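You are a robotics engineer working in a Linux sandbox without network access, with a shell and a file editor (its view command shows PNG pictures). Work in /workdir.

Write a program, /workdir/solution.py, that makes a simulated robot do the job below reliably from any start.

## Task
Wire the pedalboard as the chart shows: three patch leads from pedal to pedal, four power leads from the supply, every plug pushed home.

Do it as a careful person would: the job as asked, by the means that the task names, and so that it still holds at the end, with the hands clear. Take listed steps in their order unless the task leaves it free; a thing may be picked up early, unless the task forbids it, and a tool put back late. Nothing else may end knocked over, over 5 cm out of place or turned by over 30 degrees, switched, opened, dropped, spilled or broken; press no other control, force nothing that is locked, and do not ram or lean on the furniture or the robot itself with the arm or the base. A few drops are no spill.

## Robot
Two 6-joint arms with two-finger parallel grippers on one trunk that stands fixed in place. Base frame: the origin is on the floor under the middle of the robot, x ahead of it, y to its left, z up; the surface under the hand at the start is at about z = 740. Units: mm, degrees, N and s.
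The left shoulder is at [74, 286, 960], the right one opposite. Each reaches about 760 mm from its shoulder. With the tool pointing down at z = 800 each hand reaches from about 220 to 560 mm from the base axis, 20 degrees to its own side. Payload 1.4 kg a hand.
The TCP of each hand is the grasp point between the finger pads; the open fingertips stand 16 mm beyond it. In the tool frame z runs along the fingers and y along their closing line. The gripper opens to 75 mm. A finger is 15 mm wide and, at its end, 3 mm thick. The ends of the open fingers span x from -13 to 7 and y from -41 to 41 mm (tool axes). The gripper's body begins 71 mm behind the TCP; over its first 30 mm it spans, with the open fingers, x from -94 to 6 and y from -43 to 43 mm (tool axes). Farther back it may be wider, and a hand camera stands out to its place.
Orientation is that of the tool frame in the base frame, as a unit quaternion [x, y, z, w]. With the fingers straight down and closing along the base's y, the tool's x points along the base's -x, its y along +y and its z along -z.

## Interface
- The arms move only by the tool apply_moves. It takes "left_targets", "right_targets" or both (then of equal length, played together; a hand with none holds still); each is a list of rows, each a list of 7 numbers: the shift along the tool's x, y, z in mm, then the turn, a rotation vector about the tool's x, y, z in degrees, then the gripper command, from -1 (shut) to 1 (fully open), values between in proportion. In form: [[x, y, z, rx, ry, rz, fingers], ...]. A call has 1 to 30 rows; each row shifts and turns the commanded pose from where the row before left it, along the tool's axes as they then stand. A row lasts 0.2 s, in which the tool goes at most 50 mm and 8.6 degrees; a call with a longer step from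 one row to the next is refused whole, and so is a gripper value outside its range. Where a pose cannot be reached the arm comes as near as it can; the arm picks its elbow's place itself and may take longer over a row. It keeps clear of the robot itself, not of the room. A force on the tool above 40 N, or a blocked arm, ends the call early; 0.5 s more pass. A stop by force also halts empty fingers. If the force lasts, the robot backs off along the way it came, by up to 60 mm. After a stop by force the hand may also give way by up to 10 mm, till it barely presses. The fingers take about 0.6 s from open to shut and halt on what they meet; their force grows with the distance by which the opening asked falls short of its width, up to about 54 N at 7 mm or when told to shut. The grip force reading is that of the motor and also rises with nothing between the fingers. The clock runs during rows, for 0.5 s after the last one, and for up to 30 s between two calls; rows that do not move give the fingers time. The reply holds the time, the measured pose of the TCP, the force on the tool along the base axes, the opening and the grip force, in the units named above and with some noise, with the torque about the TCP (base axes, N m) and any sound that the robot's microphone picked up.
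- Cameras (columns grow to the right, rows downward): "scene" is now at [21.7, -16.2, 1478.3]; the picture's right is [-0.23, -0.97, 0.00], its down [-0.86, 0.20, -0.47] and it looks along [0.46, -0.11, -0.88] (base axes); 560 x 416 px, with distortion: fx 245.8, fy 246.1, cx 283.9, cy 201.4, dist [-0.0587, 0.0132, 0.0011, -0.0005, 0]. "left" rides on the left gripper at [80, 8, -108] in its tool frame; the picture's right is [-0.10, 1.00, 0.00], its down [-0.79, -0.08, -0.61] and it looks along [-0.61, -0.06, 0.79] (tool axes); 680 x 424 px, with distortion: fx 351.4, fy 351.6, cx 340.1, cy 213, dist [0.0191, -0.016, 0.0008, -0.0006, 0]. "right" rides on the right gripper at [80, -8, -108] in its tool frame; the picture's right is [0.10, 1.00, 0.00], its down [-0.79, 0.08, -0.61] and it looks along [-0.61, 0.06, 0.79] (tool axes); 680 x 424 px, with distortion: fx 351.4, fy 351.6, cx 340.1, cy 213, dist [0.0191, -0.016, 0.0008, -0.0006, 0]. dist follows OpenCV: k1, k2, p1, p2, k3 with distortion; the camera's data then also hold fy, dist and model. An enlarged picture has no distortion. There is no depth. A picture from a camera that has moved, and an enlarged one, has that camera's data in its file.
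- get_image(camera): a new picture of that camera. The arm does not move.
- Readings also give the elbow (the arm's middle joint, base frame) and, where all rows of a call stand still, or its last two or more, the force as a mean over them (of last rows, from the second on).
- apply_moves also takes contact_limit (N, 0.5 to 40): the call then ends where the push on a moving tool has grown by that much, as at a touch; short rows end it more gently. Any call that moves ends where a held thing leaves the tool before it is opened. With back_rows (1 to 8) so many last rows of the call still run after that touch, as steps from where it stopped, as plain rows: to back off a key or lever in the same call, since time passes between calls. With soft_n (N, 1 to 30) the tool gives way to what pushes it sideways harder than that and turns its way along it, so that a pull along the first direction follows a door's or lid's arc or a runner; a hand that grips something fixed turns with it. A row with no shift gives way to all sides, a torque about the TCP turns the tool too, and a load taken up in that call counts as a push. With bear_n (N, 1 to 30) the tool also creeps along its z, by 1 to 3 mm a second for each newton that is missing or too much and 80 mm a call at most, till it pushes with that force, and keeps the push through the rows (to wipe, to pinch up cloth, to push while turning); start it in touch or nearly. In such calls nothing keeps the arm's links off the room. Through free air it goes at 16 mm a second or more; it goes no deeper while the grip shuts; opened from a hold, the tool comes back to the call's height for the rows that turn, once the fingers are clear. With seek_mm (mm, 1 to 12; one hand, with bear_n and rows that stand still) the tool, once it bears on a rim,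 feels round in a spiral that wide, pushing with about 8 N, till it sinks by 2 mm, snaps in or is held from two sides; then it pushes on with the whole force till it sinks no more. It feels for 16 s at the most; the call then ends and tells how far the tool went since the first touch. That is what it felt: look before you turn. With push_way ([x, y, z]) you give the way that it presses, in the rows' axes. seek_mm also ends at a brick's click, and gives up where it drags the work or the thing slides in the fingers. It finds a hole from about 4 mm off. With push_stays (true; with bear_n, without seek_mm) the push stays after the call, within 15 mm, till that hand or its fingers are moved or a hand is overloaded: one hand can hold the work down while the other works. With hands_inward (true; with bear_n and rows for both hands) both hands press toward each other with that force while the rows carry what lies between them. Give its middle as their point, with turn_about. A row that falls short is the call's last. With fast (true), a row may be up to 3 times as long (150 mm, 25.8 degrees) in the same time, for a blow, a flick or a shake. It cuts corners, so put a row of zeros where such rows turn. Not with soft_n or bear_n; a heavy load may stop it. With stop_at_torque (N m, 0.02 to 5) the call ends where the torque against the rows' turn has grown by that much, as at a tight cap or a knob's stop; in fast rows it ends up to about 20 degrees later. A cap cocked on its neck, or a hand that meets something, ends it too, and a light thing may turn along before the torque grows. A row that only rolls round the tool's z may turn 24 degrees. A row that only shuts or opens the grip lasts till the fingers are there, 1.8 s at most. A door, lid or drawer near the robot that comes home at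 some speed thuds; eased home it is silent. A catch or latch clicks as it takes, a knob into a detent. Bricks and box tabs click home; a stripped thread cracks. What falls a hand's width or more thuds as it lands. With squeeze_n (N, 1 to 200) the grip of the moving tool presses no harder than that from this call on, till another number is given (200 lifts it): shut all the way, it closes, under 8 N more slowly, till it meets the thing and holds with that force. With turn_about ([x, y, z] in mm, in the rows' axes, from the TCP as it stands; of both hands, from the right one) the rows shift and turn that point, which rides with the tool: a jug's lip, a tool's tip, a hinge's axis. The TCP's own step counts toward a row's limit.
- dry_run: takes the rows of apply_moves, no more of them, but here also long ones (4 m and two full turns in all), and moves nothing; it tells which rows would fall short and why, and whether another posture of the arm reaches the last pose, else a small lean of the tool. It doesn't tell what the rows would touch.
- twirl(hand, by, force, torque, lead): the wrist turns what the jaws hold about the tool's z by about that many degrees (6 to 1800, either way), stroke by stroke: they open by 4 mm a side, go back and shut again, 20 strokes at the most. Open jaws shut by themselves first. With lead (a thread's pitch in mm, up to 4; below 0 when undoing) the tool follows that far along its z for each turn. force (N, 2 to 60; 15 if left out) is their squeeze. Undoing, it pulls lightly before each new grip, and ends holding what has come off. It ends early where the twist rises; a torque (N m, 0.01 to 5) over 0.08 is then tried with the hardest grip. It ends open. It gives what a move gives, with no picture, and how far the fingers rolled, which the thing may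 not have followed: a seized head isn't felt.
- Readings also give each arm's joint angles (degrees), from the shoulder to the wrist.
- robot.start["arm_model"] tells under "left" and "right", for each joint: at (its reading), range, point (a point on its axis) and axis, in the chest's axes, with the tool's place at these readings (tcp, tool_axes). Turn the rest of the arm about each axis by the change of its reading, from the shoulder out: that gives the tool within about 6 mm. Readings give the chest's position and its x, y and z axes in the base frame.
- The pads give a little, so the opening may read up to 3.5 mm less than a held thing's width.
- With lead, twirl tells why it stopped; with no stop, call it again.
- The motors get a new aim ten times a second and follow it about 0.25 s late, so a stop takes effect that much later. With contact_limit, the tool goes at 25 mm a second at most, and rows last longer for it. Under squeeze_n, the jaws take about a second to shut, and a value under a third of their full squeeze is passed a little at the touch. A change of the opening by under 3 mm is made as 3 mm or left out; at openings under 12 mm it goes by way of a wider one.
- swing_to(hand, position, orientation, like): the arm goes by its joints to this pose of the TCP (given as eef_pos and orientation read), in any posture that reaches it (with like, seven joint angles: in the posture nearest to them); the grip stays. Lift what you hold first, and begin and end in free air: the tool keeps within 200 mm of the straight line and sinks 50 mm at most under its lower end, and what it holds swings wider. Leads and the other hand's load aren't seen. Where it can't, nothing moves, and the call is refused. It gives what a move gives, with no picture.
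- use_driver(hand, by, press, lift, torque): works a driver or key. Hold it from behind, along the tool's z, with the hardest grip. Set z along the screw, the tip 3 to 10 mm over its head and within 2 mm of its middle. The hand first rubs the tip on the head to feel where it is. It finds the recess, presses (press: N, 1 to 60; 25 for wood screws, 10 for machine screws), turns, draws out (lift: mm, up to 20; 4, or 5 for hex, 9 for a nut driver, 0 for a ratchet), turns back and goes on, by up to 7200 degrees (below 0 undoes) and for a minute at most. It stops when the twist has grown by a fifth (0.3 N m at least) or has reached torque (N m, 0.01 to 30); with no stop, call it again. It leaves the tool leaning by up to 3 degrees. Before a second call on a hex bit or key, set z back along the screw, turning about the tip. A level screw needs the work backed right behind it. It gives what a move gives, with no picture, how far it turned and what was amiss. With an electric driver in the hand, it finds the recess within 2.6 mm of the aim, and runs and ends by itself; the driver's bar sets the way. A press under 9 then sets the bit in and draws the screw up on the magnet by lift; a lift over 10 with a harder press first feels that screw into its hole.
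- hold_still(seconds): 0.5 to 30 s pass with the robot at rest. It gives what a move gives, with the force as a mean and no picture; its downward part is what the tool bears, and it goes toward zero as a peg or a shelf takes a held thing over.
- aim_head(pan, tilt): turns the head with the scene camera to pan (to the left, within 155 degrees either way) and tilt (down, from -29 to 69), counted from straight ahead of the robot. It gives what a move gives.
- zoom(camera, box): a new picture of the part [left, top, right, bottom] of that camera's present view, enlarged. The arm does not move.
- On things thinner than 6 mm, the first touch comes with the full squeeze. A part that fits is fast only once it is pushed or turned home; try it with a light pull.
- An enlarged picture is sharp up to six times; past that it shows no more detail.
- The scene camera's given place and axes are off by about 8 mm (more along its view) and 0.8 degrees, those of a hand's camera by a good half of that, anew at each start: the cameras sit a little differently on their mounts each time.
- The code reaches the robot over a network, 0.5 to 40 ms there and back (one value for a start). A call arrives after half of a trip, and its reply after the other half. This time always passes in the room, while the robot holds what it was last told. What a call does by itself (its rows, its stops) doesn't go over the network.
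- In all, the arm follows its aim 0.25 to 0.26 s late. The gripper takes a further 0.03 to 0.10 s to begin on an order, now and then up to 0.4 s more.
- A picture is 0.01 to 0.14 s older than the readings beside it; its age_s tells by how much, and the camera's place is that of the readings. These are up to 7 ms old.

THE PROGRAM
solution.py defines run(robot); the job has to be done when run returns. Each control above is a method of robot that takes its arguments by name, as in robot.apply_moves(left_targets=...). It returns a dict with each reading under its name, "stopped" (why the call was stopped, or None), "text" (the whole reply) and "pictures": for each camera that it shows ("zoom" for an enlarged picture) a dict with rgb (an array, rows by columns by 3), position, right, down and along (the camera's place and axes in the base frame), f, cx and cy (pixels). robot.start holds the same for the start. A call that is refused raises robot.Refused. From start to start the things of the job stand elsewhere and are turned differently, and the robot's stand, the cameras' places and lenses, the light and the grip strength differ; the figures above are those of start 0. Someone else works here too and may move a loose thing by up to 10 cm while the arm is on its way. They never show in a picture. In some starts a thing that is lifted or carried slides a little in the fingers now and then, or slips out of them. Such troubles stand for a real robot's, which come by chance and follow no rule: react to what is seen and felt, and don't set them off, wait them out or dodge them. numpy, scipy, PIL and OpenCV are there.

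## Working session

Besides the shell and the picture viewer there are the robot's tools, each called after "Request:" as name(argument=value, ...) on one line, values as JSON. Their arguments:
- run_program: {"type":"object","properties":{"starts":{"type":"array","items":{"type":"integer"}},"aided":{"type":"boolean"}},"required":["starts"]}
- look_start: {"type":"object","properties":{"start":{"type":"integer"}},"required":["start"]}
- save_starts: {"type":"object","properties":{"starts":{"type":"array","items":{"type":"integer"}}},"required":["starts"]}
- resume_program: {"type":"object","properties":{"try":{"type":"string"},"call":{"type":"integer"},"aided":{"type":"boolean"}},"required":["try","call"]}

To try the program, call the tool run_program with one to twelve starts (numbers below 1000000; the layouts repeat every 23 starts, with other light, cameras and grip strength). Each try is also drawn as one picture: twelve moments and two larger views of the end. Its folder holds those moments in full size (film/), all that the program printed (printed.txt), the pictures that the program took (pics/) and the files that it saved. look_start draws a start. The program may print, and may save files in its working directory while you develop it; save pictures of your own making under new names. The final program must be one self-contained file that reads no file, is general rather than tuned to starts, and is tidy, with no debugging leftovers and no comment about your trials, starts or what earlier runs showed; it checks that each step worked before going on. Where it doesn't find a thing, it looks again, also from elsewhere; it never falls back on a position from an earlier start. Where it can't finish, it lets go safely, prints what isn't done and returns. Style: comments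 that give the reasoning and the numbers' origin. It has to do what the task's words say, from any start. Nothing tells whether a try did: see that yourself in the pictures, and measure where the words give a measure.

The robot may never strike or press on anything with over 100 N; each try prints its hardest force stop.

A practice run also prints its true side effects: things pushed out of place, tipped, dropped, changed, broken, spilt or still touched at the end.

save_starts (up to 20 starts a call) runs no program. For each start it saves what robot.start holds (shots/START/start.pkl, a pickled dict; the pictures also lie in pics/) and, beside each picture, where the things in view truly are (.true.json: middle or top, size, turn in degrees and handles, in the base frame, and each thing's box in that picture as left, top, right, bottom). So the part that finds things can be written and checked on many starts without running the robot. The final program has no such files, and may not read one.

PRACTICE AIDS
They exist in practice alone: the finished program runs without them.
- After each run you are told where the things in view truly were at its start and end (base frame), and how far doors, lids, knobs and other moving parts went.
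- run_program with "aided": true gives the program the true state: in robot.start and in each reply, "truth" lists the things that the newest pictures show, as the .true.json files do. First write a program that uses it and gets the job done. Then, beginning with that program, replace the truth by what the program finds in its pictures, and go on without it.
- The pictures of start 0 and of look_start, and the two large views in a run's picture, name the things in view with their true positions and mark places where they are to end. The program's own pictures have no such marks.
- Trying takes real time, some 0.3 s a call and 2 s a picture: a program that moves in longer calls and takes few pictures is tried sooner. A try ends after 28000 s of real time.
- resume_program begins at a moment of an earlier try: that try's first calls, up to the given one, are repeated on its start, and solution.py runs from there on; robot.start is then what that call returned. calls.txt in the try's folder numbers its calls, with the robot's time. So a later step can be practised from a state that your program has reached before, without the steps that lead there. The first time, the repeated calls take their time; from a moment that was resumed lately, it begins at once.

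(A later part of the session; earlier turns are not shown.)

```bash
cd /workdir/dev; cat p3.py
```

```text
# ---------------------------------------------------------------------------------------------
# Choosing what to do next. Costs are rough marks for risk: 0 is a plain case, 10 a poor one.

NEVER = 1000.
CARRY = 45.         # the TCP's height while it carries: the plug passes 25 mm over those in their sockets
HOVER = 45.         # from this high over a grasp the hand camera sees the whole plug past the fingers
STAGE = -72.        # the TCP's x where a plug comes down before its socket
# Ways to take a plug, each as (skew, lean, tilt): turned against it (the closing fingers set it
# straight), leaning away from the board or, below 0, from the robot's plate, and more upright,
# which lifts the camera over that plate.
STYLES = np.array([(skew, 0, tilt) for skew in (0, -8, 8, -16, 16) for tilt in (30, 20)]
                  + [(0, lean, tilt) for lean in (-25, -15, 15, 25) for tilt in (30, 20)]
                  + [(-27, 0, 30), (27, 0, 30), (0, 0, 0), (0, 0, -20), (0, -20, 0), (0, 0, 45)], float)

Style = namedtuple('Style', 'skew lean tilt lift')            # skew is near 180 to take a plug backwards
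Grasp = namedtuple('Grasp', 'arm kind style aside')           # the hand comes down and goes up so far aside
Step = namedtuple('Step', 'cost lead plug grasp socket way')  # to a socket by a way, or laid down at its end


def pads_on(kind, middle, heading):
    return middle + towards(heading) * (kind.body / 2 - kind.grip)


def opening_for(kind, skew):
    """5.5 mm to spare on each side, and more where the pads stand slantwise."""
    return kind.width + 11 + 15 * np.abs(np.sin(skew * RAD))


def grip_pose(kind, middle, heading, skew=0., lean=0., tilt=30., lift=0.):
    """The tool's pose that takes a plug. The fingers' lowest corner, 16.5 mm under the TCP, goes down
    to 0.7 mm over the plug's underside. Tilted by 30 degrees the pads' middle is 6.5 mm ahead of
    the TCP; at 20 degrees the fingers overhang more and have to stay farther from the pedal."""
    turned = heading + skew
    roll = -lean * np.sign(np.sin(turned * RAD))
    ahead, height = np.interp(tilt, (-20, 20, 30, 45), (0, 8, 6.5, 9)), 17.2 - kind.width / 2 - ramp(tilt, 30, 45) + lift
    dip = (opening_for(kind, skew) / 2 - 2) * np.abs(np.sin(lean * RAD))      # a leaning hand's lower finger
    over = apply(about(EZ, turned) @ about(EX, roll), np.multiply.outer(height, EZ) - np.multiply.outer(ahead, EX))
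    return pads_on(kind, middle, heading) + over + np.multiply.outer(dip, EZ), posture(turned, tilt, roll)


def hand_outline(opening):
    """Points on the outside of the fingers, the gripper's body and the camera, in the tool's frame.
    A finger is a blade that grows forward (-x) and thicker from its tip."""
    points = [corners(np.linspace(front, 5.5, 2 + int((5.5 - front) / 12)), (-opening / 2 - thick, opening / 2 + thick), (z,))
              for z, front, thick in ((16, -6, 3), (8, -13, 5), (0, -20, 6.5), (-10, -30, 8), (-20, -41, 12),
                                      (-30, -51, 16), (-42, -70, 21), (-52, -75, 25))]
    points += [corners((-75, -35, 6), (-43, 0, 43), (-60, -85)), corners((65, 95), (-24, 24), (-103, -130))]
    return np.concatenate(points)


def without_fingers(view):
    """A hand camera's picture with the wide open fingers painted over, lest a tip pass for a black plug."""
    outline, hidden = hand_outline(80), np.zeros(view.rgb.shape[:2], np.uint8)
    for side in (1, -1):
        outside = outline[(outline[:, 2] > -55) & (side * outline[:, 1] > 0)]
        finger = np.r_[outside, outside * [1, 0, 1] + 37 * side * EY]
        cv2.fillConvexPoly(hidden, cv2.convexHull(np.int32(view.project(finger))), 1)
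    return cv2.inpaint(view.rgb, cv2.dilate(hidden, np.ones((15, 15))), 3, cv2.INPAINT_TELEA)


def socket_costs(arm, socket):
    """The cost of putting a plug into this socket, for each of the STYLES that it may be held in.
    A nearly straight elbow can't push well, and a push needs room in the wrist's range. Beyond
    the middle of the board an arm leaves the other one no way to hold the board."""
    kind, costs = TAKES[socket], np.full(len(STYLES), NEVER)
    for tilt in (30., 20.) if kind is PATCH else (30.,):      # a power plug is too short for 20 degrees
        home, R = grip_pose(kind, np.array([-kind.body / 2, SOCKETS[socket], 0]), 0., tilt=tilt)
        q, margin = arm.solve(np.array([(STAGE, SOCKETS[socket], CARRY), home - (kind.pin + 9) * EX, home + 6 * EX]), R)
        if margin.min() > 2:
            costs[STYLES[:, 2] == tilt] = 8 * ramp(q[2, 2], 50, 10) + 2 * ramp(margin.min(), 12, 2)
    return costs + (arm.side * SOCKETS[socket] < 0) * (2.5 if kind is PATCH else 5)


def hits_board(p, R, opening, seated):
    """Whether the hand comes within 3 mm of the board's plate, pedals, knobs or plugs in their sockets."""
    x, y, z = np.moveaxis(p[..., None, :] + hand_outline(opening) @ back(R), -1, 0)
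    hit = (x > -11) & (np.abs(y) < 318) & (z < -15)
    hit |= (np.abs(y) < 296) & (((x > -3) & (z < 25)) | ((x > 24) & (z < 46) & (np.abs(y) > 92)))
    for socket in seated:
        kind = TAKES[socket]
        hit |= (x > -kind.body - kind.relief - 8) & (np.abs(y - SOCKETS[socket]) < 11) & (z < 10)
    return hit.any(-1)


class Planner:
    """Weighs the possible steps on the table as one look shows it."""

    def __init__(self, job, eye, plan, leads):
        self.eye, self.plan, self.leads, self.known_spots = eye, plan, leads, {}
        self.arms, self.seated, self.misses, self.tries = arms, seated, _, _ = job.arms, job.seated, job.misses, job.tries
        self.reach = {(arm, socket): socket_costs(arm, socket) for arm in arms for socket in TAKES if socket not in seated}
        # A finished lead is stiff enough to stand out from its sockets as an arch, 40 mm over the
        # table and at most 170 mm far. It is what shows of its colour there besides the loose leads.
        masks = {colour: ramp(mask, .45, .8) for colour, mask in plan.masks.items()}
        arches = np.zeros(plan.rgb.shape[:2], np.float32)
        for colour in {line.colour for line in CHART if set(line[1:]) <= set(seated)}:
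            arch = masks[colour] * (np.abs(plan.places - (-95, 0, 0))[..., :2] < (75, 280)).all(-1)
            for lead in (lead for lead in leads if lead.colour == colour):
                plan.draw(arch, lead.course, 0, 11)
                for plug in lead.plugs:
                    plan.draw(arch, np.array([root(KIND[colour], plug), plug.middle + 8 * towards(plug.heading)]), 0, 19)
            arches = np.maximum(arches, arch)
        overhead = plan.read(cv2.blur(arches, (3, 3)), eye.drop(plan.places * [1, 1, 0], plan.HEIGHT))
        self.room = np.minimum(cv2.distanceTransform(np.uint8(overhead < .5), cv2.DIST_L2, 5), 100)
        self.cables = np.max(list(masks.values()), 0) * (1 - cv2.dilate(arches, np.ones((3, 3))))
        self.bodies = cv2.morphologyEx(self.cables, cv2.MORPH_OPEN, cv2.getStructuringElement(cv2.MORPH_ELLIPSE, (8, 8)))
        for lead in leads:        # bare metal has the table's grey, so the pins are drawn in
            kind = KIND[lead.colour]
            for plug in lead.plugs:
                pin = plug.middle + np.outer(kind.body / 2 + np.array([4, kind.pin - 2]), towards(plug.heading))
                plan.draw(self.bodies, pin, .6, 5)

    def under_arch(self, middle, heading):
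        """1 if a plug that lies so, or the fingers round it, would hook an arch when lifted; 0 if surely not."""
        X = middle[..., None, :] + np.array([[-14], [0], [14]]) * towards(heading)[..., None, :]
        return ramp(self.plan.read(self.room, X).min(-1), 24, 6)

    def clutter(self, kind, middle, heading):
        """How much of where the two fingers come down is taken by cables, and by plugs."""
        spots = corners(np.linspace(-11, 11, 8) + kind.body / 2 - kind.grip, np.linspace(2.5, 9.5, 4) + kind.width / 2, (0,))
        X = middle[..., None, None, :] + np.array([spots, spots * [1, -1, 1]]) @ back(about(EZ, heading))[..., None, :, :]
        return [self.plan.read(image, X).mean(-1).max(-1) for image in (self.cables, self.bodies)]

    def grasp_costs(self, arm, kind, middle, heading, backwards=False, seated=None):
        """For plugs that lie so, the cost of each of the STYLES, and the arm's posture in it."""
        middle = middle * [1, 1, 0] + (TABLE + kind.width / 2) * EZ
        p, R = grip_pose(kind, middle[:, None], heading[:, None], *(STYLES + [180 * backwards, 0, 0]).T)
        q, margin = arm.solve(p, R)
        margin = np.minimum.reduce([margin] + [arm.solve(p + (z - p[..., 2:]) * EZ, R, q)[1] for z in (10, CARRY)])
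        blocked = (margin < 1.5) | hits_board(p, R, kind.width + 12, self.seated if seated is None else seated)
        cables, bodies = self.clutter(kind, middle, heading)
        cost = ((6 * cables + 25 * bodies + 3 * self.under_arch(pads_on(kind, middle, heading), heading))[:, None]
                + np.abs(STYLES - STYLES[0]) @ [.12, .12, .04] + ramp(margin, 10, 0) + 2 * ramp(q[..., 2], 35, 5))
        return np.where(blocked, NEVER, cost), q

    def grasps(self, kind, plug, sockets=(None,), backwards=False):
        """Each arm's best way to take this plug for each of these sockets: (cost, grasp, socket, posture)."""
        found = []
        # A patch plug is tall enough to be taken above a cable beside it.
        lift = 2.5 if kind is PATCH and self.clutter(kind, plug.middle, plug.heading)[0] > .08 else 0.
        failed = [arm for arm, where in self.misses if norm(where - pads_on(kind, *plug[:2])) < 12]
        for arm in self.arms:
            (costs,), (q,) = self.grasp_costs(arm, kind, plug.middle[None], np.array([plug.heading]), backwards)
            # Something lies over a plug that shows badly; and what has failed may fail again.
            costs += 15 * max(.95 - plug.score, 0) + 2. ** (len(failed) + failed.count(arm)) - 1
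            for socket in sockets:
                total = costs + self.reach.get((arm, socket), 0) + 6 * self.tries.count(socket)
                i = total.argmin()
                if total[i] < NEVER:
                    style = Style(*STYLES[i] + [180 * backwards, 0, 0], lift)
                    cost, aside = self.way_in(arm, kind, plug, style)
                    found.append((total[i] + cost, Grasp(arm, kind, style, aside), socket, q[i]))
        return found

    def way_in(self, arm, kind, plug, style):
        """Where the hand comes down, seen from the plug, and what that costs. To a plug under an
        arch it slides in from the side, and the fingers push the arch out of the way."""
        pads = pads_on(kind, plug.middle, plug.heading)
        if not self.under_arch(pads, plug.heading):
            return 0, np.zeros(3)
        aside = np.multiply.outer(np.arange(0, 61, 10), towards(np.arange(0., 360, 30))).reshape(-1, 3)
        p, R = grip_pose(kind, plug.middle, plug.heading, *style)
        blocked = (arm.solve(p + aside + 7 * EZ, R)[1] < 1) | hits_board(p + aside + 7 * EZ, R, kind.width + 12, self.seated)
        costs = norm(aside) / 25 + 12 * self.under_arch(pads + aside, plug.heading) + NEVER * blocked
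        return costs.min(), aside[costs.argmin()]

    def finishing_costs(self, colour, first, middle, heading):
        """The cost of bringing a lead's last plug, lying so, to its socket. It has to turn in from
        the side of that socket, or the cable would cross itself in a tight loop."""
        second, costs = partner(first), np.full(len(middle), NEVER)
        for arm in self.arms:
            if self.reach[arm, second].min() < NEVER:
                cost = self.grasp_costs(arm, KIND[colour], middle, heading, seated=[*self.seated, first])[0]
                costs = np.minimum(costs, (cost + self.reach[arm, second]).min(1))
        return costs + np.where(onward(first) * wrap(heading) < -20, NEVER, 0)

    def riding(self, first, middle, heading):
        """1 if the cable comes to such a plug over an arch so close by that the plug hangs nose down."""
        way = bearing(middle - outlet(first))
        return self.under_arch(middle - 25 * towards(heading) - 20 * towards(way), way)

    @staticmethod
    def dragging(colour, plug, other, socket, style):
        """Ways to a socket for a patch plug, whose lead is too stiff to hang: straight there; or
        along the board, so that the rest trails towards the second socket; or first away from the
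        board, which draws the rest into the open. With them, how each leaves the other plug, and its risk."""
        kind, length, s = KIND[colour], CABLE[colour], onward(socket)
        start, end = np.array([min(plug.middle[0], STAGE), plug.middle[1], CARRY]), np.array([STAGE, SOCKETS[socket], CARRY])
        ways = np.array([[start, (2 * start + end) / 3, (start + 2 * end) / 3, end]]
                        + [[start, end + s * ahead * EY, end - s * beyond * EY, end]
                           for ahead, beyond in ((0, 70), (110, 0), (110, 60), (190, 70))]
                        + [[start, end - s * beyond * EY - 110 * EX, end - s * beyond * EY, end] for beyond in (0, 90)])
        headings = wrap(plug.heading + style.skew) * np.array([1, .7, .4, 0])
        poses = posture(headings, style.tilt, -style.lean * np.sign(headings[0]) * np.array([1, .5, 0, 0]))
        # The other plug is drawn along as by a string, and at the end the cable's stiffness swings it
        # out. That of the short leads leaves it within 24 degrees of the socket's axis, turned by 38 at most.
        place, heading = np.tile(root(kind, other) * [1, 1, 0], (len(ways), 1)), np.full(len(ways), other.heading)
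        anchor, nearest = outlet(socket), length
        hands = [(hand * [1, 1, 0] - 10 * EX, 70) for i in range(3) for hand in np.linspace(ways[:, i], ways[:, i + 1], 20)]
        hands += [(hand, 36) for hand in np.linspace(hands[-1][0], anchor, 10)]
        for hand, height in hands:
            nearest = np.minimum(nearest, norm(place - hand))
            drawn = np.maximum(norm(place - hand) - .97 * np.sqrt(length ** 2 - height ** 2), 0)
            way = bearing(place - hand)
            place = place - towards(way) * drawn[:, None]
            heading = heading + wrap(way - heading) * (1 - np.exp(-drawn / 25))
        limp = ramp(length, 150, 300)
        swing = np.clip(wrap(bearing(place - anchor) - 180), -24 - 56 * limp, 24 + 56 * limp)
        place = anchor + towards(180 + swing) * norm(place - anchor)[:, None]
        heading = 180 + np.clip(wrap(heading - 180), -38 - 100 * limp, 38 + 100 * limp)
        # A slack cable lies anyhow. A stiff one that is pushed swings far out, and sweeps the table.
        risk = 3 * limp * ramp(norm(place - anchor) / length, .85, .55) + (9 - 6 * limp) * ramp(nearest / length, .65, .35)
        return ways, poses, place + towards(heading) * (kind.body / 2 + kind.relief - 2), heading, risk

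    @staticmethod
    def hanging(colour, plug, _, socket, style):
        """Ways to a socket for a power plug. Its lead is lifted until it hangs clear of the arches,
        which draws it out from under them, and is let down in front of them. The other plug hangs
        65 mm behind the hand and touches the table when the hand is about as high as the cable is
        long. A brisk way sideways then tips it over, pin away from the socket."""
        kind, length, s = KIND[colour], CABLE[colour], onward(socket)
        x, along, top = corners((-80, -105, -130), length * np.array([.15, .3, .45, .6]), (length + 50, length + 10)).T
        over, end = np.c_[x, SOCKETS[socket] + s * along, top], np.array([STAGE, SOCKETS[socket], CARRY])
        start, touch = np.r_[plug.middle[:2], CARRY + 15], over * [1, 1, 0] + length * EZ
        tipped = touch + np.outer(STAGE - x, EX) / 4 - [0, 65 * s, 55]
        lifted = np.array([min(start[0], -90), start[1], 0]) + np.outer(top, EZ)
        ways = np.stack(np.broadcast_arrays(start, lifted, over, touch, tipped, end), 1)
        headings = wrap(plug.heading + style.skew) * np.array([1, .4, 0, 0, 0, 0])
        # So high up the wrist reaches only with the hand more nearly level.
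        poses = posture(headings, np.array([style.tilt, 60, 60, 52, 47, style.tilt]), -style.lean * np.sign(headings[0]) * np.eye(6)[0])
        chord = (over - 65 * EX - 15 * s * EY - outlet(socket)) * [1, 1, 0]
        share = np.minimum(norm(chord) / length, .9)
        heading = bearing(chord) - s * 190 * (1 - share)       # the slack bows out, away from the board
        place = outlet(socket) + towards(bearing(chord)) * (share * length)[:, None]
        risk = 3 * ramp(share, .75, .5) + 4 * (top < length + 30)
        return ways, poses, place + towards(heading) * (kind.body / 2 + kind.relief - 2), heading, risk

    def free(self, colour):
        """The sockets that a loose lead of this colour may go to."""
        return [socket for line in CHART if line.colour == colour and not set(line) & set(self.seated) for socket in line[1:]]

    def starts(self, lead):
        """Steps that put a first plug of this loose lead in, weighed with the second to follow."""
        steps, kind = [], KIND[lead.colour]
        travel = self.dragging if kind is PATCH else self.hanging
        # Leads with no plug beyond the reach of the arches to come should go first. So should the
        # one nearest the table's edge, before the stiff cable of another can push it over.
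        wait = 4 * max(ramp(np.hypot(plug.middle[0] / 170, plug.middle[1] / 290), .9, 1.1) for plug in lead.plugs)
        if kind is PATCH:
            wait += 6 * ramp(max(lead.course[:, 0].mean() - other.course[:, 0].mean()
                                 for other in self.leads if KIND[other.colour] is PATCH), 10, 40)
        for plug in lead.plugs:
            other = next((p for p in lead.plugs if p is not plug), plug)
            for cost, grasp, socket, _ in self.grasps(kind, plug, self.free(lead.colour)):
                start = plug._replace(middle=plug.middle + grasp.aside)
                ways, poses, middle, heading, risk = travel(lead.colour, start, other, socket, grasp.style)
                # The other plug may lie 10 mm and 15 degrees off the forecast; at the worst it has to be laid anew.
                then = [self.finishing_costs(lead.colour, socket, middle - 10 * EX, heading + off) for off in (-15, 15)]
                total = (cost + wait + risk + 10 * (other is plug) + norm(np.diff(ways[..., :2], axis=1)).sum(1) / 150
                         + np.minimum(then, 8).mean(0) + 5 * self.under_arch(middle, heading) + 2 * self.riding(socket, middle, heading)
                         + 10 * self.plan.read(self.plan.off_table, middle) + NEVER * (grasp.arm.solve(ways, poses)[1].min(1) < 1))
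                i = total.argmin()
                steps.append(Step(total[i], lead, plug, grasp, socket, list(zip(ways[i], poses))))
                dbg.forecast[id(steps[-1].way)] = i, ways[i, 2, :2], middle[i, :2], wrap(heading[i])  #DBG
        return steps

    def finishes(self, lead):
        """Steps that put the last plug of this lead in."""
        return [Step(cost, lead, plug, grasp, socket, [(np.array([STAGE, SOCKETS[socket], CARRY]), posture(0., grasp.style.tilt))])
                for plug in lead.plugs if onward(lead.socket) * plug.heading > -20
                for cost, grasp, socket, _ in self.grasps(KIND[lead.colour], plug, [partner(lead.socket)])]

    def spots(self, colour, socket):
        """Places and headings for the last plug of a lead, on the curve that its cable takes by itself
        towards the second socket; and what it would cost to go on from there."""
        if socket not in self.known_spots:
            kind, s = KIND[colour], onward(socket)
            off, share, bend = corners(np.arange(20, 71, 10), (.75, .85, .93), (10, 25, 40)).T
            heading = s * (180 - off - bend)
            middle = (outlet(socket) + towards(s * (180 - off)) * (share * CABLE[colour])[:, None]
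                      + towards(heading) * (kind.body / 2 + kind.relief))
            # Once it is let go the cable straightens out; that of a short lead also pushes the plug back.
            sprung = self.finishing_costs(colour, socket, middle - 18 * EX, heading + s * .7 * bend)
            strain = ramp(CABLE[colour], 300, 150) * (ramp(off + bend, 60, 100) + ramp(share, .9, .7))
            cost = ((self.finishing_costs(colour, socket, middle, heading) + np.minimum(sprung, 16)) / 2
                    + 3 * self.riding(socket, middle, heading) + 4 * strain)
            self.known_spots[socket] = middle, heading, np.where(cost < NEVER / 3, cost, NEVER)
        return map(np.copy, self.known_spots[socket])

    def shifts(self, lead, plug, seated=None, behind=0.):
        """Steps that only lay this plug where it can be taken better, holding it or, so far behind
        the usual place, its cable. They cost the more, the more of them have been in vain."""
        kind = KIND[lead.colour]
        held = kind._replace(grip=kind.grip + behind)
        if lead.socket:
            middle, heading, then = self.spots(lead.colour, lead.socket)
            turn = heading % 360 - plug.heading % 360
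        else:
            x, dy, turn = corners(np.arange(-200, -60, 25), np.arange(-90, 91, 30), (-75, -40, 0, 40, 75)).T
            middle, heading = np.c_[x, np.clip(plug.middle[1] + dy, -300, 300), 0 * x], plug.heading + turn
            then = np.min([self.grasp_costs(arm, kind, middle, heading, seated=seated)[0]
                           + np.min([self.reach[arm, socket] for socket in self.free(lead.colour)], 0) for arm in self.arms], (0, 2))
            # A cable is better drawn than pushed, which might shove its other end off the table.
            far = max(lead.course[[0, -1]], key=lambda end: norm(end - plug.middle))[:2]
            then += np.abs(turn) / 40 + np.maximum(norm(plug.middle[:2] - far) - norm(middle[:, :2] - far), 0) / 15
        middle[:, 2] = TABLE + kind.width / 2
        cables, bodies = (self.plan.read(cv2.blur(image, (21, 21)), middle) for image in (self.cables, self.bodies))
        way = norm((middle - plug.middle)[:, :2])
        then += (10 * cables + 20 * bodies + 30 * self.under_arch(middle, heading) + 20 * self.plan.read(self.plan.off_table, middle)
                 + way / 150 + NEVER * (way + np.abs(turn) < 25 + behind / 3) + 2 * self.tries.count(lead.colour))
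        steps = []
        for cost, grasp, _, q0 in self.grasps(held, plug) + self.grasps(held, plug, backwards=True):
            start = np.r_[plug.middle[:2], middle[0, 2]]
            p, R = grip_pose(held, start, plug.heading, *grasp.style)
            p, R = middle + about(EZ, turn) @ (p - start), about(EZ, turn) @ R
            q, margin = grasp.arm.solve(p, R)
            margin = np.minimum(margin, grasp.arm.solve(p + (CARRY - p[:, 2:]) * EZ, R, q)[1])
            blocked = (margin < 2) | (np.abs(grasp.arm.turn(q0, q) - turn) > 90) | hits_board(p, R, kind.width + 12, self.seated)
            total = cost + 5 + then + np.where(blocked, NEVER, 0)
            i = total.argmin()
            steps.append(Step(total[i], lead, plug, grasp, None, [(p[i], R[i])]))
        return steps

    def tugs(self, lead):
        """Steps that take this lead by its cable, to draw an end that is hidden or out of reach into
        the open. What is beyond the fingers counts as one long, straight plug."""
        kind, steps = KIND[lead.colour], []
        for course in (lead.course,) if lead.socket else (lead.course, lead.course[::-1]):
            plain = (self.plan.read(self.plan.ridges[lead.colour], course) > .4) & (self.plan.read(self.plan.off_table, course) < .4)
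            for i in [i for i in range(len(course) - 5, len(course) // 3, -5) if plain[i - 3:i + 4].all()][:5]:
                heading, behind = bearing(course[i + 3] - course[i - 3]), 3 * (len(course) - i) + kind.relief + kind.body - kind.grip
                end = Plug(course[i] + towards(heading) * (behind + kind.grip - kind.body / 2), heading, 1.)
                steps += [step._replace(cost=step.cost + 3 + behind / 30) for step in self.shifts(lead, end, behind=behind)]
        return steps

    def steps(self):
        """All steps that may come next, the best first."""
        def best():
            return min([step.cost for step in steps], default=NEVER)

        patches = [socket for socket, kind in TAKES.items() if kind is PATCH]
        begun = [lead for lead in self.leads if lead.socket]
        loose = [lead for lead in self.leads if not lead.socket]
        due = [lead for lead in loose if KIND[lead.colour] is (POWER if set(patches) <= set(self.seated) else PATCH)]
        steps = []
        if not self.seated:       # a power lead whose plugs both lie close under the patch sockets must come out first
            for lead in (lead for lead in loose if KIND[lead.colour] is POWER):
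                middle, heading, _ = map(np.array, zip(*lead.plugs))
                if min(self.grasp_costs(arm, POWER, middle, heading, seated=patches)[0].min() for arm in self.arms) == NEVER:
                    steps += [step._replace(cost=step.cost - 50) for plug in lead.plugs for step in self.shifts(lead, plug, patches)]
        for lead in begun:
            steps += self.finishes(lead)
            if best() > 5:
                steps += [step for plug in lead.plugs for step in self.shifts(lead, plug)]
            if best() > 15:
                steps += self.tugs(lead)
        if best() > 20:       # two leads half in at once would tangle, so that costs much more
            steps += [step._replace(cost=step.cost + 25 * len(begun)) for lead in due for step in self.starts(lead)]
        if best() > 20:       # move a plug that is due, or one that crowds it
            wanted = [plug for lead in begun or due for plug in lead.plugs]
            steps += [step._replace(cost=step.cost + 10) for lead in loose for plug in lead.plugs
                      if any(norm(plug.middle - other.middle) < 40 for other in wanted) for step in self.shifts(lead, plug)]
        if best() > 25 and not begun:
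            steps += [step._replace(cost=step.cost + 10) for lead in due for step in self.tugs(lead)]
        return sorted((step for step in steps if step.cost < NEVER / 2), key=lambda step: step.cost)


def partner(socket):
    line, = (line for line in CHART if socket in line)
    return line.left if socket == line.right else line.right


def outlet(socket):
    """Where the cable leaves the plug in this socket."""
    return np.array([-TAKES[socket].body - TAKES[socket].relief, SOCKETS[socket], 0])


def onward(socket):
    """1 if this socket's partner is to the left of it, else -1."""
    return np.sign(SOCKETS[partner(socket)] - SOCKETS[socket])
```

```bash
cd /workdir/dev; sed -n 1,330p p4.py
```

```text
# ---------------------------------------------------------------------------------------------
# Doing it.

HOME = .5       # the gap between a plug and its socket is measured to 0.2 mm
STEEP = 14.     # a plug that is taken more steeply than this leaves the hand camera too low at the socket


class Board:
    """The board's frame: where it stood in the base frame when first seen, and how it has slid since."""

    def __init__(self):
        self.origin, self.axes = np.zeros(3), np.eye(3)
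        self.shift, self.turn = np.zeros(3), np.eye(3)

    def from_base(self, p, R):
        return ((p - self.origin) @ self.axes - self.shift) @ self.turn, self.turn.T @ self.axes.T @ R


class Hold(namedtuple('Hold', 'kind middle axes')):
    """A held plug, in the tool's frame."""

    def aligned(self):
        """The pin's tip in the tool's frame, and the tool's axes that point the pin into the board."""
        along = self.axes[:, 0]
        return self.middle + along * (self.kind.body / 2 + self.kind.pin), rotm(np.cross(posture(0.) @ along, EX)) @ posture(0.)


def body_corners(kind, middle, axes, spare):
    l, w = kind.body / 2 + spare, kind.width / 2 + spare / 2
    return middle + corners((-l, l), (-w, w), (-w, w)) @ axes.T


class Push:
    """A held plug at its socket's mouth, and the pushes that take it in. They are level, since a side
    force jams the pin. Each eases off again, for the robot takes a lasting one for a blocked arm."""
    DOWN = np.array([-.2, 0, -1])       # the way the other hand presses: down, and a little against the push

    def __init__(self, arm, hold, mouth):
        self.arm, self.kind, self.mouth = arm, hold.kind, mouth
        self.tip, self.R = hold.aligned()
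        self.lag, self.snaps, self.bracing = arm.aim - arm.q, arm.snaps, None

    def depth(self):
        p, R = self.arm.pose(pushing=True)
        return (p + R @ self.tip - self.mouth)[0]

    def snapped(self):
        return self.arm.snaps > self.snaps

    def press(self, ahead, *forces):
        """Aims so far ahead of where the pin is, and with these forces in turn. Gives the way made.
        A firm push wiggles the plug by 2 degrees and 2.5 N, which saves a third of the force."""
        arm, before, aims, others = self.arm, self.depth(), [], None
        target = self.mouth + (before + ahead) * EX
        q = arm.solve(target - self.R @ self.tip, self.R, arm.q)[0]
        for i, force in enumerate(forces):
            y, z, _ = towards(90. * i) * (force == max(forces) >= 9)
            R = rotm([0, 2 * z * RAD, 2 * y * RAD]) @ self.R
            wiggle = arm.solve(target - R @ self.tip, R, q)[0] - q
            wiggle /= max(np.abs(wiggle).max() / 6, 1)        # a nearly straight elbow would swing far
            aims.append(q + self.lag + wiggle + arm.give(q, self.mouth, [force, 2.5 * y, 2.5 * z]))
        if self.bracing:
            q, give = self.bracing        # past 20 degrees of give the robot would take the joint for blocked
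            others = [q + give * np.clip(force - 2, 0, 20 / np.abs(give).max()) for force in forces]
        try:
            arm.send(aims, others)
        except Miss:      # the robot has stopped the push, which leaves the plug where it is
            pass
        p, Q = arm.pose(pushing=True)  #DBG
        dbg.log('    F', max(forces), p + Q @ self.tip - self.mouth, rotv(Q @ self.R.T) / RAD, *([arm.other.pose(True)[0] - arm.other.model(self.bracing[0])[0]] if self.bracing else []))  #DBG
        return self.depth() - before

    def enter(self):
        """Light pushes; whether the pin has found the hole. A patch plug slides in by 11 mm freely. A
        power plug stalls at 3.5 mm, which is within the error of its measured place, but then gives
        way by some 1.5 mm under 7.5 N, as it does not on the rim."""
        for _ in range(5):
            if self.press(5, 1.5, 1.5) < 2.5:
                break
        gain = self.press(5, 4.5, 4.5) + self.press(5, 7.5, 7.5, 7.5, 3)
        return self.snapped() or (self.depth() > 8 if self.kind is PATCH else self.depth() + 2 * gain > 3.5) or self.holds()

    def holds(self):
        """A pull of about 2 N; whether the pin stays in. If not, it ends clear of the mouth."""
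        before = self.depth()
        self.press(-14, 0, 0, 0)
        return self.depth() > before - 5

    def brace(self):
        """Sets the other hand's fingertips on the supply's bare top, as near this socket as leaves both
        hands room. Of the poses that it can reach it takes the one in which its wrist gives least."""
        helper, y = self.arm.other, self.mouth[1]
        point = np.array([45, np.clip(y + 190 * helper.side, -48, 48), TOP])
        inward, tilt, lean = corners(np.arange(0, 51, 10), np.arange(5, 56, 10), np.arange(0, 41, 10)).T
        R = posture(-helper.side * inward, tilt, -helper.side * lean)
        p = point - R @ [5, 0, 16]
        over = p + [0, 30 * helper.side, 50]
        q, margin = helper.solve(p, R)
        margin = np.minimum(margin, helper.solve(over, R, q)[1])
        hand = p[:, None] + hand_outline(0) @ back(R)
        apart = np.where(hand[..., 2] > 55, helper.side * (hand[..., 1] - y), NEVER).min(1)     # the pushing hand takes 43
        give = helper.give(q, point, self.DOWN)
        cost = (np.abs(give).max(1) + lean / 40 + 2 * ramp(q[:, 2], 45, 15) + ramp(margin, 15, 3) + ramp(apart, 80, 58)
                + NEVER * ((margin < 3) | (apart < 58) | hits_board(p + 5 * EZ, R, 0, ())))
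        i = cost.argmin()
        dbg.log('  brace', point[1], inward[i], tilt[i], lean[i], 'give', np.abs(give[i]).max(), 'apart', apart[i], 'q', q[i], cost[i])  #DBG
        if cost[i] < NEVER:
            helper.width = 0
            helper.go((over[i], R[i]), (p[i] + 8 * EZ, R[i]), swing=True)
            self.bracing = q[i], give[i]

    def drive(self, most):
        """Harder and harder, up to this force, until the plug snaps home; whether it has.

        Left to itself the board slides from 19 N on in its middle and from 13 N at its ends, where
        it turns about the far end; the plugs take 12 to 25 N. So the other hand holds the board
        down. It can't if this arm has reached across to its side."""
        y = self.mouth[1]
        if not self.snapped() and self.arm.side * y > 0:
            self.brace()
        if not self.bracing:
            most = np.interp(abs(y), (0, 140, 280), (15.5, 12, 9))
        force = min(10.5, most)
        for _ in range(12):
            # If the plug seems to be past home, the board or the fingers have slid; a new grip does better.
            if self.snapped() or self.depth() > self.kind.pin + (5 if force < 21 else 0) or force > most:
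                break
            if self.press(5, force - 4, *[force] * 8, .6 * force, 3) < 2.5 and not self.snapped():
                force += np.clip(most - force, .1, 2.5)
        if self.snapped():        # that is some 2 mm short of home
            force = min(force, 18)
            self.press(3, force - 4, *[force] * 5, .6 * force, 3)
        self.press(0, 1.5, 0, 0)
        dbg.log('  pushed', y, self.snapped(), force, self.depth())  #DBG
        return self.snapped()


class Job:
    def __init__(self, robot):
        self.robot, self.board = robot, Board()
        self.arms = left, right = [Arm(robot, self.board, name) for name in ('left', 'right')]
        left.other, right.other = right, left
        self.seated = {}      # socket: how far its plug still stands out; 0 is home
        self.snapped = {}     # socket whose plug was heard to snap: how often it has been pushed since
        self.misses = []      # (arm, place of its pads) of the steps that failed
        self.tries = []       # since the last plug went in: the sockets missed, and the colours laid anew
        self.leads = []       # the leads with a loose end, as last seen
        self.head = None      # the scene camera's whole view, in the board's frame

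    # Getting to know the board and the arms.

    def park(self, arm):
        """Beside the shoulder, out of the scene camera's view of the table."""
        arm.go(self.board.from_base(np.array([170., 480 * arm.side, 1000]), posture(30. * arm.side)), swing=True)

    def scene(self, X):
        return View(self.robot.zoom(camera='scene', box=self.head.box(X))).at(self.head.p, self.head.R)

    def locate_board(self):
        for pan, tilt in ((0, 62), (0, 55), (15, 60), (-15, 60)):
            self.robot.aim_head(pan=pan, tilt=tilt)
            given = View(self.robot.get_image(camera='scene'))
            origin, axes = find_board(given)
            self.head = given.at((given.p - origin) @ axes, axes.T @ given.R)
            seen, marks, _ = resect(self.scene(corners((-10, 130), (-300, 300), (TABLE, 30))), 8, 1, (32, 10, 3))
            dbg.log('board', marks)  #DBG
            if marks >= 12:
                self.head = given.at(seen.p, seen.R)
                axes = given.R @ seen.R.T
                self.board.origin = np.r_[(given.p - axes @ seen.p)[:2], SOCKET_HEIGHT]
                self.board.axes = about(EZ, bearing(axes[:, 0]))
                return
        raise Miss('the pedalboard was not found')

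    def calibrate(self, arm):
        """Looks at the board with the wrist turned different ways, which tells the errors apart."""
        pictures, good = [], 0
        for x, y, z, heading, tilt in ((-40, 140, 150, 0, 10), (-120, 200, 70, -55, 25), (-50, 120, 50, 0, 25),
                                       (-170, 120, 30, 0, 3), (-130, 60, 70, 55, 25), (-150, 140, 60, 0, 35), (-90, 220, 110, -25, 20),
                                       (-90, 40, 110, 25, 20), (-100, 140, 80, 0, 30)):
            pose = np.array([x, y * arm.side, z], float), posture(heading * arm.side, tilt)
            if arm.solve(*pose)[1] < 8:
                continue
            arm.go(pose, swing=True)
            good += arm.look()[1] is not None
            pictures.append(arm.wide)
            if good >= 4 and len(pictures) >= 5 and arm.learn_fingertips(pictures):
                break
        self.park(arm)
        if good < 2:
            raise Miss(f'the {arm.name} hand camera did not see the board')

    def follow_board(self, shift, turn):
        turn = about(EZ, turn)
        self.board.shift, self.board.turn = self.board.shift + self.board.turn @ shift, self.board.turn @ turn
        self.head = self.head.at((self.head.p - shift) @ turn, turn.T @ self.head.R)

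    def watch(self, xs=(-310, 16)):
        """Two enlarged halves of the table from the head. If the board has moved, its frame follows."""
        for attempt in range(4):
            views = [self.scene(corners(xs, ys, (TABLE, TOP))) for ys in ((-420, 12), (-12, 420))]
            slid = board_shift(views, 8)
            dbg.log('slid', slid)  #DBG
            if slid:
                if norm(slid[0]) + 4 * abs(slid[1]) > 1:       # 1 degree is 4 mm at the outer sockets
                    self.follow_board(*slid)
                return [view.at(self.head.p, self.head.R) for view in views]
            if attempt:       # it has been moved far: back to the paint
                given = View(self.robot.get_image(camera='scene'))
                origin, axes = find_board(given)
                origin, axes = (origin - given.p) @ given.R @ self.head.R.T + self.head.p, self.head.R @ given.R.T @ axes
                self.follow_board(origin * [1, 1, 0], bearing(axes[:, 0]))
            slid = board_shift([self.scene(corners((-40, 160), (-330, 330), (TABLE, 30)))], 28)
            if slid:
                self.follow_board(*slid)
        raise Miss('the pedalboard is out of sight')

    def outlooks(self):
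        """Views of the table: from the head; from there with the ground beside the board; from each hand."""
        yield self.watch()
        yield self.watch((-340, 90))
        x, z, tilt = corners((-200, -160, -120, -80), (120, 80), (0, 15)).T
        for y, heading in ((170, 0), (40, 30), (260, -30)):
            for arm in self.arms:
                p, R = np.c_[x, 0 * x + y * arm.side, z], posture(heading * arm.side, tilt)
                for i in np.flatnonzero(arm.solve(p, R)[1] > 5)[:1]:
                    arm.width = 75
                    arm.go((p[i], R[i]), swing=True)
                    view = arm.look()[0]
                    view.rgb = without_fingers(arm.in_tool(arm.wide))
                    self.park(arm)
                    yield [view]

    def survey(self, views):
        """The table as these views show it: its plan, and the leads that still have a loose end."""
        plan = Plan(views, np.array([-330, -430]), np.array([90, 430]))
        leads = [lead for colour in KIND for lead in self.find_leads(plan, views[0], colour)]
        dbg.survey(self, plan, leads, views)  #DBG
        return plan, leads

    def find_leads(self, plan, eye, colour):
        kind, found, leads, taken = KIND[colour], [], [], []
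        lines = [line[1:] for line in CHART if line.colour == colour and not set(line[1:]) <= set(self.seated)]
        loose_ends, whole = 2 * sum(not set(line) & set(self.seated) for line in lines), int(CABLE[colour] / 3)
        in_sockets = [eye.drop(np.array([-kind.body / 2, SOCKETS[socket], 0]), plan.HEIGHT) for socket in self.seated]
        plugs = [plug for plug in (plan.plugs(colour) if lines else ()) if all(norm(plug.middle - place) > 12 for place in in_sockets)]
        # A plug that an arch has come to cross is still where it was while half of it shows there.
        plugs += [old._replace(score=.9) for lead in self.leads if lines and lead.colour == colour for old in lead.plugs
                  if plan.filled(colour, old) > .5 and all(norm(old.middle - plug.middle) > kind.body / 2 for plug in plugs)]
        # A lead with an end hidden is still a lead, but only for want of a whole one.
        for socket in (socket for line in lines for socket in line if socket in self.seated):
            steps = plan.follow(colour, eye.drop(outlet(socket) + 2 * EX, plan.HEIGHT), 180., CABLE[colour] + 45)
            found += [(*plan.join(steps, colour, plug), socket, [plug]) for plug in plugs]
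            found.append((49.9, plan.course(steps[:whole]), socket, []))
        for i, plug in enumerate(plugs):
            steps = plan.follow(colour, root(kind, plug), plug.heading + 180, CABLE[colour] + 45)
            found += [(*plan.join(steps, colour, other), None, [plug, other]) for other in plugs[i + 1:]]
            doubt = 25 * (1.2 - plug.score) + 10 * plan.read(plan.off_table, plug.middle)
            found.append((40 + doubt, plan.course(steps[:whole]), None, [plug]))
        for cost, course, socket, ends in sorted(found, key=lambda lead: lead[0]):
            used = any(end is other for end in [*ends, socket] if end for other in taken)
            if cost < 50 and not used and (socket or len(ends) <= loose_ends):
                leads.append(Lead(colour, ends, socket, course))
                dbg.log(' lead', colour, socket, round(cost), [(p.middle[:2].round(), round(p.heading), round(p.score, 2)) for p in ends])  #DBG
                taken += [*ends, socket]
                loose_ends -= 0 if socket else len(ends)
        return leads

    # Taking a plug and laying it down.

    def measure(self, arm, kind, middle, axes, *doubts):
        """The edge fit of a plug that lies or sits near this pose; also the camera's view."""
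        p, R = arm.pose()
        view = arm.in_room(arm.zoom((body_corners(kind, middle, axes, 7) - p) @ R))
        return *fit_plug(view, kind, middle, axes, *doubts), view

    def take(self, colour, plug, grasp, eye):
        """Takes a plug, or its cable, that was seen so from `eye`."""
        arm, kind = grasp.arm, grasp.kind
        by_cable, pads = kind.grip > kind.body, pads_on(kind, *plug[:2])
        p, R = grip_pose(kind, np.r_[plug.middle[:2], TABLE + kind.width / 2], plug.heading, *grasp.style)
        arm.width = opening_for(kind, grasp.style.skew)
        arm.go((np.r_[p[:2], 70], R), (p + (HOVER + max(14 * grasp.aside.any(), 30 * by_cable)) * EZ, R), swing=True)
        view = arm.look()[0]
        plan = Plan([view], pads - 120, pads + 120)
        if not by_cable:
            return self.close_on(grasp, *self.find_plug(arm, colour, plug, eye, view, plan))
        # The cable may ride on the arches. It is where the two cameras' lines of sight meet.
        side, z, _ = corners(np.arange(-8, 9), np.arange(TABLE + 2, 16, 2), (0,)).T
        piece = pads + np.outer((-8, 0, 8), towards(plug.heading))
        X = eye.drop(piece, z[:, None]) + np.outer(side, towards(plug.heading + 90))[:, None]
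        shown = plan.read(plan.ridges[colour], view.drop(X, plan.HEIGHT)).mean(1)
        i = np.argmax(shown - np.abs(side) / 30 - z / 300)
        dbg.log('  cable', side[i], z[i], shown[i])  #DBG
        if shown[i] < .3:
            raise Miss('its cable no longer lies where it was seen')
        middle = X[i, 1] + plug.middle - pads
        return self.close_on(grasp, np.r_[middle[:2], max(z[i] - 3, TABLE + kind.width / 2)], about(EZ, plug.heading))

    def find_plug(self, arm, colour, plug, eye, view, plan):
        """A plug's middle and axes, as the hand camera shows them."""
        def shows(middle):
            return plan.read(cv2.blur(plan.masks[colour], (11, 11)), view.drop(middle, plan.HEIGHT))

        def fitted(guess, axes, level=False):
            doubts = ((3, 1.5, .8), (12, 3, 5)) if level else ((3, 1.5, 5), (12, 6, 5))
            middle, turned, strength, _ = self.measure(arm, kind, guess, axes, *doubts, level)
            dbg.log('  hover', (middle - guess) @ axes, 'z', middle[2] - lying, [pitch_of(axes), pitch_of(turned)], rotv(axes.T @ turned) / RAD, strength)  #DBG
            if strength < 1.3 or norm(view.drop(middle, guess[2]) - guess) > 7:      # weak edges, or those of something else
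                middle, turned, strength = guess, axes, min(strength, 1.3)
            elif middle[2] - lying < 2.5 and pitch_of(turned) < STEEP:      # the fit is least sure of its distance
                middle = view.drop(middle, np.clip(middle[2], lying - .7, lying))
            # Seen end on a plug has few edges, and they are the more easily matched by chance.
            return strength - .012 * max(pitch_of(turned), 0), middle, turned

        kind = KIND[colour]
        lying = TABLE + kind.width / 2
        flat = np.r_[plug.middle[:2], lying]
        near = [other for other in plan.plugs(colour, plug.heading + np.arange(-20., 21, 10)) if norm(other.middle - plug.middle) < 25]
        dbg.hover(plan, plug, near)  #DBG
        guesses = [flat] if shows(flat) > .3 or near else []
        if near:      # in this slanting view a plug's outline seems 4 mm farther off than its body is
            nearer = 4 * towards(heading_of(arm.pose()[1]))
            seen = view.drop(min((other.middle - nearer for other in near), key=lambda at: norm(at - plug.middle)), lying)
            guesses = [seen] if norm(seen - flat) < 4 else [flat, seen]
        fits = [fitted(guess, about(EZ, plug.heading)) for guess in guesses]
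        if not any(fit[0] > 1.8 for fit in fits):
            # The free fit may have taken the relief for more body, and so the plug for a nearer one.
            fits += [fitted(guess, about(EZ, plug.heading), level=True) for guess in guesses]
```

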